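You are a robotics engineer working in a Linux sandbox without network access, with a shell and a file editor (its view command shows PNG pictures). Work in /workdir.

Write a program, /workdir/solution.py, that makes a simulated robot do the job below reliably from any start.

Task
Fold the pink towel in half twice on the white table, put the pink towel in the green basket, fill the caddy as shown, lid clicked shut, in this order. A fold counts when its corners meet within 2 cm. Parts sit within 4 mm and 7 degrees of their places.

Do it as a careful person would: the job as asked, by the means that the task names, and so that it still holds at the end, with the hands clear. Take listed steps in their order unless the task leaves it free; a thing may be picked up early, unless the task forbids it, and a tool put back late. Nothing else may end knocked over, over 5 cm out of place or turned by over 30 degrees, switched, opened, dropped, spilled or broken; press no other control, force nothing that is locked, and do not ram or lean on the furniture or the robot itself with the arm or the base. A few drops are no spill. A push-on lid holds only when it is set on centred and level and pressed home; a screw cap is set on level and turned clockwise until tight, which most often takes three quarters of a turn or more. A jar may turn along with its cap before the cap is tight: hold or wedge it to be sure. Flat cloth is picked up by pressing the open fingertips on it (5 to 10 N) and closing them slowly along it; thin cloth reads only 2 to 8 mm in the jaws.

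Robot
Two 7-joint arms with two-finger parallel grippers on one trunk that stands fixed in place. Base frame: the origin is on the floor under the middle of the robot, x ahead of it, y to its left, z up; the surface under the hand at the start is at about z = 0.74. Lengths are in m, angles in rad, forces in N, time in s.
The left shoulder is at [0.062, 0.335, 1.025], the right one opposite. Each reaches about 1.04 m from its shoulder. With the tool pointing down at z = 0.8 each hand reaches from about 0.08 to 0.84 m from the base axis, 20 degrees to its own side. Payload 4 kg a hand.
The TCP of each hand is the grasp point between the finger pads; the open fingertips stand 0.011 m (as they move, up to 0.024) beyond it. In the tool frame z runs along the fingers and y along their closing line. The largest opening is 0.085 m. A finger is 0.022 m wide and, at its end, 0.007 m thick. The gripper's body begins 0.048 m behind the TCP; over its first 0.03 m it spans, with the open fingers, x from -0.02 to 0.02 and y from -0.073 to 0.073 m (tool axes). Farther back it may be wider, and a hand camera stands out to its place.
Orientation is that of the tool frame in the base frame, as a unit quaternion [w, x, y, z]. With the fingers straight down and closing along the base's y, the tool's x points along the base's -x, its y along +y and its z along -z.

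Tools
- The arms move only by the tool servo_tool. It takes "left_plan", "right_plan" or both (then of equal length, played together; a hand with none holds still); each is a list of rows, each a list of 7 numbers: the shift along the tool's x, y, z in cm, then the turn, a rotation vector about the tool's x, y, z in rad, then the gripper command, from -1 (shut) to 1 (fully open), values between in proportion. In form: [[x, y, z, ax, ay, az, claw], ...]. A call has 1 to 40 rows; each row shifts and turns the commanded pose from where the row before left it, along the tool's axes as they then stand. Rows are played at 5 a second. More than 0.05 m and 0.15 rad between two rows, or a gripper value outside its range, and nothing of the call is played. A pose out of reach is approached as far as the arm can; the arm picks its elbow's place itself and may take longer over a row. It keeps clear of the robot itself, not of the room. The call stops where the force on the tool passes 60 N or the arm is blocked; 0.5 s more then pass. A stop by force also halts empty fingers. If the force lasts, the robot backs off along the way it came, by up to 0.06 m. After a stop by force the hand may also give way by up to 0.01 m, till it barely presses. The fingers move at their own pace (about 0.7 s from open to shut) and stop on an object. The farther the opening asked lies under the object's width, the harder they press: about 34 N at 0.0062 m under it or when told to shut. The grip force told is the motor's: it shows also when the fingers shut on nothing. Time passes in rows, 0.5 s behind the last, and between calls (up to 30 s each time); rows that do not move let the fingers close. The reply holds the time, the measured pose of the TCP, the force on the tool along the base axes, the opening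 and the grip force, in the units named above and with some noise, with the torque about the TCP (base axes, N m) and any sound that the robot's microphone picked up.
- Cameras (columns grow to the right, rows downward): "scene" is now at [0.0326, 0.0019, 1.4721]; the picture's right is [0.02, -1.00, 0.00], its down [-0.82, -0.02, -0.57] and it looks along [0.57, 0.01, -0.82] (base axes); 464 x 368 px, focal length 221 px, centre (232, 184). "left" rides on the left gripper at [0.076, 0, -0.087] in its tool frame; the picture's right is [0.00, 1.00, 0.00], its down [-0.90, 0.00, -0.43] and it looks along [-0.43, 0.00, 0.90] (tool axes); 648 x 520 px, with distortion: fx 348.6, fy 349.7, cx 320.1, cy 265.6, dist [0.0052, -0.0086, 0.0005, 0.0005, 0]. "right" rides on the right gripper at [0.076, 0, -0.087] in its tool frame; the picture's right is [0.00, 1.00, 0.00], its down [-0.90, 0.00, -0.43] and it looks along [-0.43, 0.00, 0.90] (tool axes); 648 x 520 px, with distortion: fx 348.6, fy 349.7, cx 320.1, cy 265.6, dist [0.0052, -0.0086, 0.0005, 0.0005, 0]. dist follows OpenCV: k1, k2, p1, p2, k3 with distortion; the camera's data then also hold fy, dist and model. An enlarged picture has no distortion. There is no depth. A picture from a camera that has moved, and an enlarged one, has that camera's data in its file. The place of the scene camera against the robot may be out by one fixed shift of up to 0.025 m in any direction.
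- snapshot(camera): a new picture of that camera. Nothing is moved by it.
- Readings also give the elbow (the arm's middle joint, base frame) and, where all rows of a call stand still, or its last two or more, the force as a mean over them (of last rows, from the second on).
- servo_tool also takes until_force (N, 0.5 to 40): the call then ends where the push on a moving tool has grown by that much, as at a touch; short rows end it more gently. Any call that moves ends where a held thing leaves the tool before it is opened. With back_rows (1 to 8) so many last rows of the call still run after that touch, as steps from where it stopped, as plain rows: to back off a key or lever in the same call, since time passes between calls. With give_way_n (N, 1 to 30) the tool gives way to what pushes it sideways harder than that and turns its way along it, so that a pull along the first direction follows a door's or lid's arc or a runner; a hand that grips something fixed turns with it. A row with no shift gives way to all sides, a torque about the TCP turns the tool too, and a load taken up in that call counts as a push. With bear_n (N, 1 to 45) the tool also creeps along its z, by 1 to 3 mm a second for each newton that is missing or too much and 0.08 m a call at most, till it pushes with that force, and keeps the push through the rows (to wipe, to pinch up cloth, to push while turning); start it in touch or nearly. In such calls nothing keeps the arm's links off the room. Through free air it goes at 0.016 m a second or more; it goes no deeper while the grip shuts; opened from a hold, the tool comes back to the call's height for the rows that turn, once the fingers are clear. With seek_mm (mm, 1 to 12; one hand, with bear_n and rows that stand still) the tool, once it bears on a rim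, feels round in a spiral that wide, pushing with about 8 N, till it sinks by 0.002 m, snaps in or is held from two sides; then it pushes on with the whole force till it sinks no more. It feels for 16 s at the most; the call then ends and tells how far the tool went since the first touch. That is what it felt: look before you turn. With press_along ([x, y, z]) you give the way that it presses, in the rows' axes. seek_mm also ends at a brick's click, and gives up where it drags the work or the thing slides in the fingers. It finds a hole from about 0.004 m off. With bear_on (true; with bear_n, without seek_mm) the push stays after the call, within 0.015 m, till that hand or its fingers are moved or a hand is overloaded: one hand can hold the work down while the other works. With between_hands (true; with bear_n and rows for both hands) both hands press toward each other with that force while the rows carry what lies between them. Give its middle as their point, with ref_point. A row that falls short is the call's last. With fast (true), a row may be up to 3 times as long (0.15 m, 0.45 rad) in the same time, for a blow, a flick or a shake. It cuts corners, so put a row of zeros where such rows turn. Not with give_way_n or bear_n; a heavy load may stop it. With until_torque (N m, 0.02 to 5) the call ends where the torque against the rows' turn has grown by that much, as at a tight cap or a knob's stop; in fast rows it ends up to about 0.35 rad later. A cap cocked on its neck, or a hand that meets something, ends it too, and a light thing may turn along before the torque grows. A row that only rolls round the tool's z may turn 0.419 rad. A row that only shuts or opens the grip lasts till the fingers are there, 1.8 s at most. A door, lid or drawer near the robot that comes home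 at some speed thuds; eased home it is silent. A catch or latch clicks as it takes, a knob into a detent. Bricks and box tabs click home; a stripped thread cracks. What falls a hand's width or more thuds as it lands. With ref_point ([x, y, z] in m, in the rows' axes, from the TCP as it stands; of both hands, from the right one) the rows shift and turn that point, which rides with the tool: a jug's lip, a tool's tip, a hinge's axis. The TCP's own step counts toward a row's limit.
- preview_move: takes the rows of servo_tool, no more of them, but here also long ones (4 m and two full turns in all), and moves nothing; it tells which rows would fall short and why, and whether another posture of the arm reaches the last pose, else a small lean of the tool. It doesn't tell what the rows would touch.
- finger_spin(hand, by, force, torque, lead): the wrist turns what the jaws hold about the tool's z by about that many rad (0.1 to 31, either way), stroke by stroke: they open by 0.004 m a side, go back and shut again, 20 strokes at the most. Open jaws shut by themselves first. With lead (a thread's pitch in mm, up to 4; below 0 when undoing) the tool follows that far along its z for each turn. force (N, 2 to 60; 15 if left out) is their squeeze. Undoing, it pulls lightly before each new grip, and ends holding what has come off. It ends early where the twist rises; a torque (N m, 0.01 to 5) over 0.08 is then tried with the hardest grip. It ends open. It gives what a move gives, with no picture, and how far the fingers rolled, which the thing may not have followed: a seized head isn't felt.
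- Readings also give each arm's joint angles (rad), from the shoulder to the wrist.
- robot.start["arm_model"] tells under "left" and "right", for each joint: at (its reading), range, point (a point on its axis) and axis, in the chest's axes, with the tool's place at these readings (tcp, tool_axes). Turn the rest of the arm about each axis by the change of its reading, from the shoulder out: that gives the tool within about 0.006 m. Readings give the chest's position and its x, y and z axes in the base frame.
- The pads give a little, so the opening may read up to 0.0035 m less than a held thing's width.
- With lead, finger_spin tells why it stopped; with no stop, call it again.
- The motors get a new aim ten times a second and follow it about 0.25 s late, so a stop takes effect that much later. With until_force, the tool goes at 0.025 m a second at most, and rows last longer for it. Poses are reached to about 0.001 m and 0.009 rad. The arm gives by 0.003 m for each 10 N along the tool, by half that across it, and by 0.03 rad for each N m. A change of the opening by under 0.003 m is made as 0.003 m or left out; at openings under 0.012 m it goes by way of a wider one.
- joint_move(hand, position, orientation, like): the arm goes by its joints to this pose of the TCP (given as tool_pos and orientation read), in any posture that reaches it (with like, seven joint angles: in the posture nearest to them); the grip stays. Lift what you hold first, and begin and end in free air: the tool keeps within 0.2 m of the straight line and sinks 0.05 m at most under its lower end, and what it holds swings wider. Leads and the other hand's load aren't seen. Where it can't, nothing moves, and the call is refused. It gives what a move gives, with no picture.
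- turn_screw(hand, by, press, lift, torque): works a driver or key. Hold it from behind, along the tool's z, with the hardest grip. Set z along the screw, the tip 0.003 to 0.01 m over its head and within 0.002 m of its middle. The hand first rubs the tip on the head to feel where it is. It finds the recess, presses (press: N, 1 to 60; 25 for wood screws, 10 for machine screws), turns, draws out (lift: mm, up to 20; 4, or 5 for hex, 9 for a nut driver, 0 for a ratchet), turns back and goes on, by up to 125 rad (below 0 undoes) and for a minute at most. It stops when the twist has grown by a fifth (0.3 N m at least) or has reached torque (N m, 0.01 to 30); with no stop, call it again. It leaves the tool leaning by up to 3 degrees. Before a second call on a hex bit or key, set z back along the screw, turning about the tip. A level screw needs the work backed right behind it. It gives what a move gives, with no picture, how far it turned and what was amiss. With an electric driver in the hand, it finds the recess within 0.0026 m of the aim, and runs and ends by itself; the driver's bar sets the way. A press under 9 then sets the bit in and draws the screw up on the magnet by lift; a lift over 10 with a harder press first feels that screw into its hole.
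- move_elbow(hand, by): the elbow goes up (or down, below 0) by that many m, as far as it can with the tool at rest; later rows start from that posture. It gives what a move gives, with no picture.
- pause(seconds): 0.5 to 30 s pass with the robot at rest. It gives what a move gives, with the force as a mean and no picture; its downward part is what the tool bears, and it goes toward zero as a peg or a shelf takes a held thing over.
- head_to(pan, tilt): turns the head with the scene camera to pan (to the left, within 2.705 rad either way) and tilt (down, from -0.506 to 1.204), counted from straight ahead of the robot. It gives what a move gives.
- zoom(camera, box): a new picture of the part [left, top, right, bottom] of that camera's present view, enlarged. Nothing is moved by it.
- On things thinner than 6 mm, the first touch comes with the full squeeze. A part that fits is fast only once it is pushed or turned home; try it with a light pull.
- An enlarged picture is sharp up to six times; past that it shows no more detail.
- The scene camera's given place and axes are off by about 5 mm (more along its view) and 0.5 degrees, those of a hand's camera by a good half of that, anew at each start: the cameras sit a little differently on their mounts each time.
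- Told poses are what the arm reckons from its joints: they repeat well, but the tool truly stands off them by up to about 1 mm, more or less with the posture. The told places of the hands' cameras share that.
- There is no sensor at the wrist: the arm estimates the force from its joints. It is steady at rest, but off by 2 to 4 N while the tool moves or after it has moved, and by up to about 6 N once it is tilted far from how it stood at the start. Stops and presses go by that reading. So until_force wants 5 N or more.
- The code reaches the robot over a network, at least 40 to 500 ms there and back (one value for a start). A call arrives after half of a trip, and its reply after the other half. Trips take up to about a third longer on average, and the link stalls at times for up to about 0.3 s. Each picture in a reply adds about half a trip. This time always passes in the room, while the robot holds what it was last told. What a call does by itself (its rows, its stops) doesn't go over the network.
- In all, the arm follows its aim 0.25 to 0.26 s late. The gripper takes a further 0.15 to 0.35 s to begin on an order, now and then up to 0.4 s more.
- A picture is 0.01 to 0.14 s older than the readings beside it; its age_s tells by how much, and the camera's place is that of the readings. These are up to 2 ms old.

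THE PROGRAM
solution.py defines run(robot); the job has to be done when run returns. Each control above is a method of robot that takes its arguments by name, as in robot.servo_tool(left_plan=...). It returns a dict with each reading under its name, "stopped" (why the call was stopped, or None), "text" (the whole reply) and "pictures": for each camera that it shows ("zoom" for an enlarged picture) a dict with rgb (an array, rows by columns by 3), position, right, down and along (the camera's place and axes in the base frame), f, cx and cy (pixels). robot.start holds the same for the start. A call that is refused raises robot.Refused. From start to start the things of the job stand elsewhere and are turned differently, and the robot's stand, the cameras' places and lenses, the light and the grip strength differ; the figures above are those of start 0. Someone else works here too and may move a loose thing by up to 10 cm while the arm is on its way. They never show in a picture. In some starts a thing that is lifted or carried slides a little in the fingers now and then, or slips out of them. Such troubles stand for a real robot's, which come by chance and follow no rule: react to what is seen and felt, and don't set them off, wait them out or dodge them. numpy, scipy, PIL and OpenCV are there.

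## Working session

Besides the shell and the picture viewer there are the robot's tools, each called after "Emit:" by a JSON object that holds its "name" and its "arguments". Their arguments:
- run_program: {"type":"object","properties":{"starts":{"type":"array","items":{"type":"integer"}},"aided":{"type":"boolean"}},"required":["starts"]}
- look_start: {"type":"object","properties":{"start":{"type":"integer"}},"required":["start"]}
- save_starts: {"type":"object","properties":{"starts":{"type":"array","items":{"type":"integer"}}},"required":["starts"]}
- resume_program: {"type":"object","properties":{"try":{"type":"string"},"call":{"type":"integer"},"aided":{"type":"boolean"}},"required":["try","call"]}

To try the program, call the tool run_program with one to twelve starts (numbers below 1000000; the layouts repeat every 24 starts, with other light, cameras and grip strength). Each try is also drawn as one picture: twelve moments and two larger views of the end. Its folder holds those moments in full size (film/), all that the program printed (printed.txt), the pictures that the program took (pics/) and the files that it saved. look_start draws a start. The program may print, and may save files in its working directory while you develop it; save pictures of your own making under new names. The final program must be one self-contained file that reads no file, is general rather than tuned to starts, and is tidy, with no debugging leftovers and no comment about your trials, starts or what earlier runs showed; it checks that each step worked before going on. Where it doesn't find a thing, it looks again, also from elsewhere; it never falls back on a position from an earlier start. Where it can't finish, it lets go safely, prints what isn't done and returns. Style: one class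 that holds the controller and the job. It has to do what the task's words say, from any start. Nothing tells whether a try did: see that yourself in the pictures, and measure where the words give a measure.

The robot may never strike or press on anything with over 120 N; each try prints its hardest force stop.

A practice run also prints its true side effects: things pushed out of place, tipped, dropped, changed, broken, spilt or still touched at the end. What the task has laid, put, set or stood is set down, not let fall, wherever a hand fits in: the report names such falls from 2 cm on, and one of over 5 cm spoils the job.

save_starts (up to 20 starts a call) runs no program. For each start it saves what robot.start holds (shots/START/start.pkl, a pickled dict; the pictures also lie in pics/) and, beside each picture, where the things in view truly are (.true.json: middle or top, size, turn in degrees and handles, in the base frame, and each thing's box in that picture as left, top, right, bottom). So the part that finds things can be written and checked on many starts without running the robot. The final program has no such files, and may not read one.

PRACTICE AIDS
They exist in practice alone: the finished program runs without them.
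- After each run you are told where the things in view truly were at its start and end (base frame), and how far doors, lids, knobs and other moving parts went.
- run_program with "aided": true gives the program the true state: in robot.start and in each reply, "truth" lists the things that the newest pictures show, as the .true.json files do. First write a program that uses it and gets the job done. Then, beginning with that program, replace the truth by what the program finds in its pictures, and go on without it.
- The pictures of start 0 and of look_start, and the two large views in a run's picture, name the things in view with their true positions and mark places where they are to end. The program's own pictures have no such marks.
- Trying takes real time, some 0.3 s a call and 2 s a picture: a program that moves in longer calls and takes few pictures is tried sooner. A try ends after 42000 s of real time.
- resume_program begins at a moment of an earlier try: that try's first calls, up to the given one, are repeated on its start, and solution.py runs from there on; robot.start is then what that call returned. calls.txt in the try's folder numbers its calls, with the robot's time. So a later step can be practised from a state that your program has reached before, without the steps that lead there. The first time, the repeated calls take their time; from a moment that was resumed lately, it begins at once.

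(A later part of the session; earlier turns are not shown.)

Emit:
{"name": "run_program", "arguments": {"starts": [0,3,6,10,12,17,18,21], "aided": true}}

```text
start 0: the program ran to its end; ended at 666 s after 255 calls; force stops 0; side effects: none; picture: runs/054_start0/film.png
truly, at the start (base frame, m): pink towel middle [0.487, -0.048, 0.757], its own corners [[0.515, -0.036, 0.743], [0.418, 0.044, 0.744], [0.443, -0.177, 0.743], [0.621, -0.115, 0.744]], 42% lying open; white table top [0.73, -0.31, 0.74], turned -90.0 degrees; green basket top [0.473, 0.22, 0.744], turned -94.0 degrees; wash caddy middle [0.661, -0.01, 0.758], turned -83.0 degrees; blue soap dish middle [0.439, -0.246, 0.754], turned -102.0 degrees; yellow soap middle [0.416, -0.356, 0.757], turned -102.0 degrees; red tooth mug middle [0.657, -0.263, 0.788], turned 134.0 degrees; toothpaste tube middle [0.496, -0.453, 0.802], turned -17.0 degrees; wooden comb middle [0.559, -0.389, 0.819], turned -102.0 degrees; orange toothbrush middle [0.61, -0.415, 0.833], turned -102.0 degrees; soap dish lid middle [0.532, -0.256, 0.755], turned -96.0 degrees; grey toiletries tray middle [0.521, -0.319, 0.762], turned -102.0 degrees; green basket middle [0.473, 0.22, 0.76], turned -94.0 degrees; wash caddy leaflet middle [0.867, -0.018, 0.873], turned -95.0 degrees
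truly, at the end (base frame, m): pink towel middle [0.473, 0.03, 0.763], its own corners [[0.469, 0.122, 0.791], [0.51, 0.097, 0.774], [0.504, 0.098, 0.766], [0.377, -0.036, 0.743]], 27% lying open; white table top [0.73, -0.31, 0.74], turned -90.0 degrees; green basket top [0.479, 0.228, 0.744], turned -95.0 degrees; wash caddy middle [0.435, -0.66, 0.758], turned -90.0 degrees; blue soap dish middle [0.439, -0.246, 0.754], turned -102.0 degrees; yellow soap middle [0.416, -0.356, 0.757], turned -102.0 degrees; red tooth mug middle [0.584, -0.58, 0.784], turned 45.0 degrees; toothpaste tube middle [0.496, -0.453, 0.802], turned -17.0 degrees; wooden comb middle [0.558, -0.388, 0.819], turned -102.0 degrees; orange toothbrush middle [0.61, -0.415, 0.833], turned -102.0 degrees; soap dish lid middle [0.532, -0.256, 0.755], turned -96.0 degrees; green basket middle [0.479, 0.228, 0.76], turned -95.0 degrees; grey toiletries tray middle [0.521, -0.319, 0.762], turned -102.0 degrees
Starting again with the towel: next sample
Starting again with the towel: the towel slipped
END SystemError('enough')

start 3: the program ran to its end; ended at 884 s after 332 calls; force stops 0; side effects: none; picture: runs/054_start3/film.png
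truly, at the start (base frame, m): pink towel middle [0.555, 0.229, 0.773], its own corners [[0.596, 0.264, 0.755], [0.495, 0.32, 0.744], [0.494, 0.099, 0.743], [0.672, 0.168, 0.744]], 38% lying open; white table top [0.78, -0.11, 0.74], turned -90.0 degrees; green basket top [0.515, 0.506, 0.744], turned -96.0 degrees; wash caddy middle [0.633, 0.239, 0.758], turned -142.0 degrees; blue soap dish middle [0.451, -0.083, 0.754], turned -87.0 degrees; yellow soap middle [0.458, -0.196, 0.757], turned -87.0 degrees; red tooth mug middle [0.59, 0.034, 0.784], turned 170.0 degrees; toothpaste tube middle [0.521, -0.236, 0.806], turned 159.0 degrees; wooden comb middle [0.606, -0.189, 0.819], turned -87.0 degrees; orange toothbrush middle [0.661, -0.2, 0.833], turned -87.0 degrees; soap dish lid middle [0.566, -0.083, 0.755], turned 63.0 degrees; grey toiletries tray middle [0.549, -0.132, 0.762], turned -87.0 degrees; green basket middle [0.515, 0.506, 0.76], turned -96.0 degrees; wash caddy leaflet middle [0.89, 0.142, 0.873], turned -92.0 degrees
truly, at the end (base frame, m): pink towel middle [0.513, 0.489, 0.766], its own corners [[0.442, 0.433, 0.771], [0.438, 0.44, 0.757], [0.443, 0.443, 0.75], [0.442, 0.428, 0.78]], 21% lying open; white table top [0.78, -0.11, 0.74], turned -90.0 degrees; wash caddy middle [0.48, -0.471, 0.758], turned -90.0 degrees; blue soap dish middle [0.451, -0.083, 0.754], turned -87.0 degrees; yellow soap middle [0.458, -0.196, 0.757], turned -87.0 degrees; red tooth mug middle [0.631, -0.384, 0.784], turned 36.0 degrees; toothpaste tube middle [0.521, -0.236, 0.806], turned 159.0 degrees; wooden comb middle [0.606, -0.189, 0.819], turned -87.0 degrees; orange toothbrush middle [0.661, -0.2, 0.833], turned -87.0 degrees; soap dish lid middle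 [0.566, -0.083, 0.755], turned 63.0 degrees; green basket middle [0.515, 0.506, 0.76], turned -96.0 degrees; grey toiletries tray middle [0.549, -0.132, 0.762], turned -87.0 degrees
Starting again with the towel: the towel does not come to lie flat and free
Starting again with the towel: the fold is not even
Starting again with the towel: next sample
END SystemError('enough')

start 6: the program ran to its end; ended at 699 s after 287 calls; force stops 0; side effects: none; picture: runs/054_start6/film.png
truly, at the start (base frame, m): pink towel middle [0.543, 0.031, 0.758], its own corners [[0.572, 0.041, 0.743], [0.478, 0.12, 0.744], [0.476, -0.103, 0.743], [0.619, -0.069, 0.789]], 40% lying open; white table top [0.78, -0.26, 0.74], turned -90.0 degrees; green basket top [0.507, 0.388, 0.744], turned -86.0 degrees; wash caddy middle [0.665, 0.043, 0.758], turned 90.0 degrees; blue soap dish middle [0.462, -0.223, 0.754], turned -87.0 degrees; yellow soap middle [0.467, -0.336, 0.757], turned -87.0 degrees; red tooth mug middle [0.678, -0.228, 0.788], turned -132.0 degrees; toothpaste tube middle [0.547, -0.334, 0.806], turned -87.0 degrees; wooden comb middle [0.616, -0.331, 0.819], turned -87.0 degrees; orange toothbrush middle [0.67, -0.343, 0.833], turned -87.0 degrees; soap dish lid middle [0.558, -0.252, 0.755], turned 24.0 degrees; grey toiletries tray middle [0.559, -0.274, 0.762], turned -87.0 degrees; green basket middle [0.507, 0.388, 0.76], turned -86.0 degrees
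truly, at the end (base frame, m): pink towel middle [0.508, 0.373, 0.767], its own corners [[0.447, 0.308, 0.753], [0.442, 0.331, 0.747], [0.43, 0.325, 0.757], [0.446, 0.317, 0.756]], 21% lying open; wash caddy middle [0.469, -0.617, 0.758], turned -90.0 degrees; blue soap dish middle [0.462, -0.223, 0.754], turned -87.0 degrees; yellow soap middle [0.467, -0.336, 0.757], turned -87.0 degrees; red tooth mug middle [0.678, -0.228, 0.788], turned -132.0 degrees; toothpaste tube middle [0.547, -0.334, 0.806], turned -87.0 degrees; wooden comb middle [0.616, -0.331, 0.819], turned -87.0 degrees; orange toothbrush middle [0.67, -0.343, 0.833], turned -87.0 degrees; soap dish lid middle [0.558, -0.252, 0.755], turned 24.0 degrees; green basket middle [0.507, 0.388, 0.76], turned -86.0 degrees; grey toiletries tray middle [0.559, -0.274, 0.762], turned -87.0 degrees
Starting again with the towel: the half that was thrown over does not lie flat
Starting again with the towel: next sample
END SystemError('enough')

start 10: the program ran to its end; ended at 802 s after 317 calls; force stops 0; side effects: none; picture: runs/054_start10/film.png
truly, at the start (base frame, m): pink towel middle [0.49, 0.111, 0.757], its own corners [[0.523, 0.123, 0.743], [0.433, 0.209, 0.745], [0.421, -0.016, 0.743], [0.603, 0.004, 0.745]], 42% lying open; white table top [0.73, -0.21, 0.74], turned -90.0 degrees; green basket top [0.456, 0.418, 0.744], turned -91.0 degrees; wash caddy middle [0.614, 0.115, 0.758], turned 109.0 degrees; blue soap dish middle [0.403, -0.202, 0.754], turned -85.0 degrees; yellow soap middle [0.414, -0.314, 0.757], turned -85.0 degrees; red tooth mug middle [0.616, -0.162, 0.788], turned 39.0 degrees; toothpaste tube middle [0.601, -0.075, 0.802], turned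 174.0 degrees; wooden comb middle [0.557, -0.303, 0.819], turned -85.0 degrees; orange toothbrush middle [0.617, -0.312, 0.833], turned -85.0 degrees; soap dish lid middle [0.496, -0.223, 0.755], turned -169.0 degrees; grey toiletries tray middle [0.503, -0.248, 0.762], turned -85.0 degrees; green basket middle [0.456, 0.418, 0.76], turned -91.0 degrees
truly, at the end (base frame, m): pink towel middle [0.567, 0.076, 0.746], its own corners [[0.402, 0.195, 0.747], [0.461, -0.041, 0.743], [0.637, -0.045, 0.751], [0.626, 0.193, 0.749]], 80% lying open; white table top [0.73, -0.21, 0.74], turned -90.0 degrees; green basket top [0.456, 0.418, 0.744], turned -91.0 degrees; wash caddy middle [0.421, -0.59, 0.758], turned -90.0 degrees; blue soap dish middle [0.403, -0.202, 0.754], turned -85.0 degrees; yellow soap middle [0.414, -0.314, 0.757], turned -85.0 degrees; red tooth mug middle [0.57, -0.509, 0.784], turned -96.0 degrees; toothpaste tube middle [0.57, -0.608, 0.802], turned 90.0 degrees; wooden comb middle [0.557, -0.303, 0.819], turned -85.0 degrees; orange toothbrush middle [0.617, -0.312, 0.833], turned -85.0 degrees; soap dish lid middle [0.496, -0.223, 0.755], turned -169.0 degrees; wash caddy leaflet middle [0.908, 0.01, 0.873], turned -101.0 degrees; green basket middle [0.456, 0.418, 0.76], turned -91.0 degrees; grey toiletries tray middle [0.503, -0.248, 0.762], turned -85.0 degrees
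Starting again with the towel: the half that was thrown over does not lie flat
Starting again with the towel: the half that was thrown over does not lie flat
Starting again with the towel: the towel does not come to lie flat and free
END SystemError('enough')

start 12: the program ran to its end; ended at 833 s after 324 calls; force stops 0; side effects: none; picture: runs/054_start12/film.png
truly, at the start (base frame, m): pink towel middle [0.442, 0.003, 0.757], its own corners [[0.473, 0.017, 0.743], [0.373, 0.091, 0.745], [0.355, -0.139, 0.743], [0.563, -0.077, 0.767]], 46% lying open; white table top [0.68, -0.31, 0.74], turned -90.0 degrees; green basket top [0.409, 0.326, 0.744], turned -93.0 degrees; wash caddy middle [0.586, 0.012, 0.758], turned -77.0 degrees; blue soap dish middle [0.369, -0.267, 0.754], turned -91.0 degrees; yellow soap middle [0.366, -0.38, 0.757], turned -91.0 degrees; red tooth mug middle [0.492, -0.17, 0.784], turned 160.0 degrees; toothpaste tube middle [0.446, -0.397, 0.806], turned -92.0 degrees; wooden comb middle [0.514, -0.386, 0.819], turned -91.0 degrees; orange toothbrush middle [0.568, -0.402, 0.833], turned -91.0 degrees; soap dish lid middle [0.539, -0.298, 0.755], turned -55.0 degrees; grey toiletries tray middle [0.462, -0.325, 0.762], turned -91.0 degrees; green basket middle [0.409, 0.326, 0.76], turned -93.0 degrees; wash caddy leaflet middle [0.797, -0.068, 0.873], turned -88.0 degrees
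truly, at the end (base frame, m): pink towel middle [0.547, -0.042, 0.756], its own corners [[0.497, -0.129, 0.756], [0.443, -0.103, 0.743], [0.553, -0.082, 0.767], [0.494, -0.11, 0.748]], 30% lying open; white table top [0.68, -0.31, 0.74], turned -90.0 degrees; green basket top [0.409, 0.326, 0.744], turned -93.0 degrees; wash caddy middle [0.409, -0.666, 0.758], turned -89.0 degrees; blue soap dish middle [0.369, -0.267, 0.754], turned -91.0 degrees; yellow soap middle [0.366, -0.38, 0.757], turned -91.0 degrees; red tooth mug middle [0.559, -0.591, 0.784], turned 47.0 degrees; toothpaste tube middle [0.446, -0.397, 0.806], turned -92.0 degrees; wooden comb middle [0.514, -0.386, 0.819], turned -91.0 degrees; orange toothbrush middle [0.568, -0.402, 0.833], turned -91.0 degrees; soap dish lid middle [0.539, -0.298, 0.755], turned -55.0 degrees; wash caddy leaflet middle [0.797, -0.068, 0.873], turned -88.0 degrees; grey toiletries tray middle [0.462, -0.325, 0.762], turned -91.0 degrees; green basket middle [0.409, 0.326, 0.76], turned -93.0 degrees
Starting again with the towel: next sample
Starting again with the towel: the lower half does not lie flat
END SystemError('enough')

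start 17: the program ran to its end; ended at 688 s after 275 calls; force stops 0; side effects: none; picture: runs/054_start17/film.png
truly, at the start (base frame, m): pink towel middle [0.439, 0.3, 0.766], its own corners [[0.467, 0.307, 0.743], [0.375, 0.383, 0.743], [0.346, 0.163, 0.743], [0.566, 0.212, 0.771]], 44% lying open; white table top [0.68, -0.01, 0.74], turned -90.0 degrees; green basket top [0.41, 0.602, 0.744], turned -91.0 degrees; wash caddy middle [0.53, 0.271, 0.758], turned 7.0 degrees; blue soap dish middle [0.379, 0.006, 0.754], turned -85.0 degrees; yellow soap middle [0.389, -0.107, 0.757], turned -85.0 degrees; red tooth mug middle [0.598, -0.033, 0.788], turned 126.0 degrees; toothpaste tube middle [0.469, 0.131, 0.802], turned -131.0 degrees; wooden comb middle [0.537, -0.096, 0.819], turned -85.0 degrees; orange toothbrush middle [0.592, -0.107, 0.833], turned -85.0 degrees; soap dish lid middle [0.469, 0.013, 0.755], turned -85.0 degrees; green basket middle [0.41, 0.602, 0.76], turned -91.0 degrees; grey toiletries tray middle [0.479, -0.041, 0.762], turned -85.0 degrees
truly, at the end (base frame, m): pink towel middle [0.441, 0.291, 0.754], its own corners [[0.394, 0.207, 0.76], [0.378, 0.22, 0.748], [0.38, 0.218, 0.743], [0.415, 0.19, 0.745]], 28% lying open; white table top [0.68, -0.01, 0.74], turned -90.0 degrees; green basket top [0.41, 0.602, 0.744], turned -91.0 degrees; wash caddy middle [0.41, -0.377, 0.758], turned -90.0 degrees; blue soap dish middle [0.379, 0.006, 0.754], turned -85.0 degrees; yellow soap middle [0.389, -0.107, 0.757], turned -85.0 degrees; red tooth mug middle [0.598, -0.033, 0.788], turned 126.0 degrees; toothpaste tube middle [0.565, -0.297, 0.802], turned 90.0 degrees; wooden comb middle [0.537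, -0.096, 0.819], turned -85.0 degrees; orange toothbrush middle [0.592, -0.107, 0.833], turned -85.0 degrees; soap dish lid middle [0.469, 0.013, 0.755], turned -85.0 degrees; grey toiletries tray middle [0.479, -0.041, 0.762], turned -85.0 degrees; wash caddy leaflet middle [0.772, 0.226, 0.873], turned -89.0 degrees
Starting again with the towel: the towel's corner could not be gripped
Starting again with the towel: the towel slipped
Starting again with the towel: next sample
END SystemError('enough')

start 18: the program ran to its end; ended at 682 s after 248 calls; force stops 0; side effects: none; picture: runs/054_start18/film.png
truly, at the start (base frame, m): pink towel middle [0.543, 0.298, 0.765], its own corners [[0.577, 0.303, 0.743], [0.478, 0.378, 0.746], [0.502, 0.167, 0.743], [0.661, 0.222, 0.787]], 36% lying open; white table top [0.78, -0.01, 0.74], turned -90.0 degrees; green basket top [0.526, 0.603, 0.744], turned -88.0 degrees; wash caddy middle [0.624, 0.263, 0.758], turned -139.0 degrees; blue soap dish middle [0.459, 0.071, 0.754], turned -90.0 degrees; yellow soap middle [0.459, -0.042, 0.757], turned -90.0 degrees; red tooth mug middle [0.675, 0.056, 0.788], turned 46.0 degrees; toothpaste tube middle [0.522, -0.077, 0.806], turned 20.0 degrees; wooden comb middle [0.607, -0.044, 0.819], turned -90.0 degrees; orange toothbrush middle [0.661, -0.059, 0.833], turned -90.0 degrees; soap dish lid middle [0.549, 0.071, 0.755], turned -90.0 degrees; green basket middle [0.526, 0.603, 0.76], turned -88.0 degrees; grey toiletries tray middle [0.554, 0.016, 0.762], turned -90.0 degrees
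truly, at the end (base frame, m): pink towel middle [0.552, 0.483, 0.761], its own corners [[0.509, 0.539, 0.747], [0.536, 0.638, 0.747], [0.518, 0.387, 0.748], [0.572, 0.297, 0.743]], 46% lying open; white table top [0.78, -0.01, 0.74], turned -90.0 degrees; green basket top [0.526, 0.616, 0.744], turned -88.0 degrees; wash caddy middle [0.484, -0.323, 0.758], turned -90.0 degrees; blue soap dish middle [0.459, 0.071, 0.754], turned -90.0 degrees; yellow soap middle [0.459, -0.042, 0.757], turned -90.0 degrees; red tooth mug middle [0.635, -0.241, 0.784], turned -68.0 degrees; toothpaste tube middle [0.522, -0.077, 0.806], turned 20.0 degrees; wooden comb middle [0.607, -0.044, 0.819], turned -90.0 degrees; orange toothbrush middle [0.661, -0.059, 0.833], turned -90.0 degrees; soap dish lid middle [0.549, 0.071, 0.755], turned -90.0 degrees; green basket middle [0.526, 0.616, 0.76], turned -88.0 degrees
Trying again: the towel's corner could not be gripped
Trying again: the towel's corner is gone
Starting again with the towel: the towel does not come to lie flat and free
Starting again with the towel: the towel does not come to lie flat and free
END SystemError('enough')

start 21: the program ran to its end; ended at 852 s after 321 calls; force stops 0; side effects: none; picture: runs/054_start21/film.png
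truly, at the start (base frame, m): pink towel middle [0.563, -0.029, 0.757], its own corners [[0.592, -0.018, 0.743], [0.5, 0.065, 0.744], [0.497, -0.156, 0.743], [0.674, -0.138, 0.745]], 43% lying open; white table top [0.78, -0.31, 0.74], turned -90.0 degrees; green basket top [0.527, 0.315, 0.744], turned -82.0 degrees; wash caddy middle [0.687, 0.014, 0.758], turned 101.0 degrees; blue soap dish middle [0.465, -0.299, 0.754], turned -89.0 degrees; yellow soap middle [0.466, -0.412, 0.757], turned -89.0 degrees; red tooth mug middle [0.679, -0.319, 0.788], turned 158.0 degrees; toothpaste tube middle [0.52, -0.183, 0.802], turned 123.0 degrees; wooden comb middle [0.614, -0.412, 0.819], turned -89.0 degrees; orange toothbrush middle [0.668, -0.427, 0.833], turned -89.0 degrees; soap dish lid middle [0.578, -0.326, 0.755], turned 76.0 degrees; green basket middle [0.527, 0.315, 0.76], turned -82.0 degrees; grey toiletries tray middle [0.56, -0.353, 0.762], turned -89.0 degrees
truly, at the end (base frame, m): pink towel middle [0.529, 0.31, 0.767], its own corners [[0.475, 0.235, 0.759], [0.476, 0.255, 0.748], [0.47, 0.246, 0.76], [0.491, 0.243, 0.759]], 23% lying open; white table top [0.78, -0.31, 0.74], turned -90.0 degrees; wash caddy middle [0.488, -0.688, 0.758], turned -90.0 degrees; blue soap dish middle [0.465, -0.299, 0.754], turned -89.0 degrees; yellow soap middle [0.466, -0.412, 0.757], turned -89.0 degrees; red tooth mug middle [0.679, -0.319, 0.788], turned 158.0 degrees; toothpaste tube middle [0.636, -0.613, 0.802], turned 90.0 degrees; wooden comb middle [0.614, -0.412, 0.819], turned -89.0 degrees; orange toothbrush middle [0.668, -0.427, 0.833], turned -89.0 degrees; soap dish lid middle [0.578, -0.326, 0.755], turned 76.0 degrees; green basket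 middle [0.527, 0.315, 0.76], turned -82.0 degrees; grey toiletries tray middle [0.56, -0.353, 0.762], turned -89.0 degrees
Starting again with the towel: the half that was thrown over does not lie flat
Starting again with the towel: next sample
END SystemError('enough')
```

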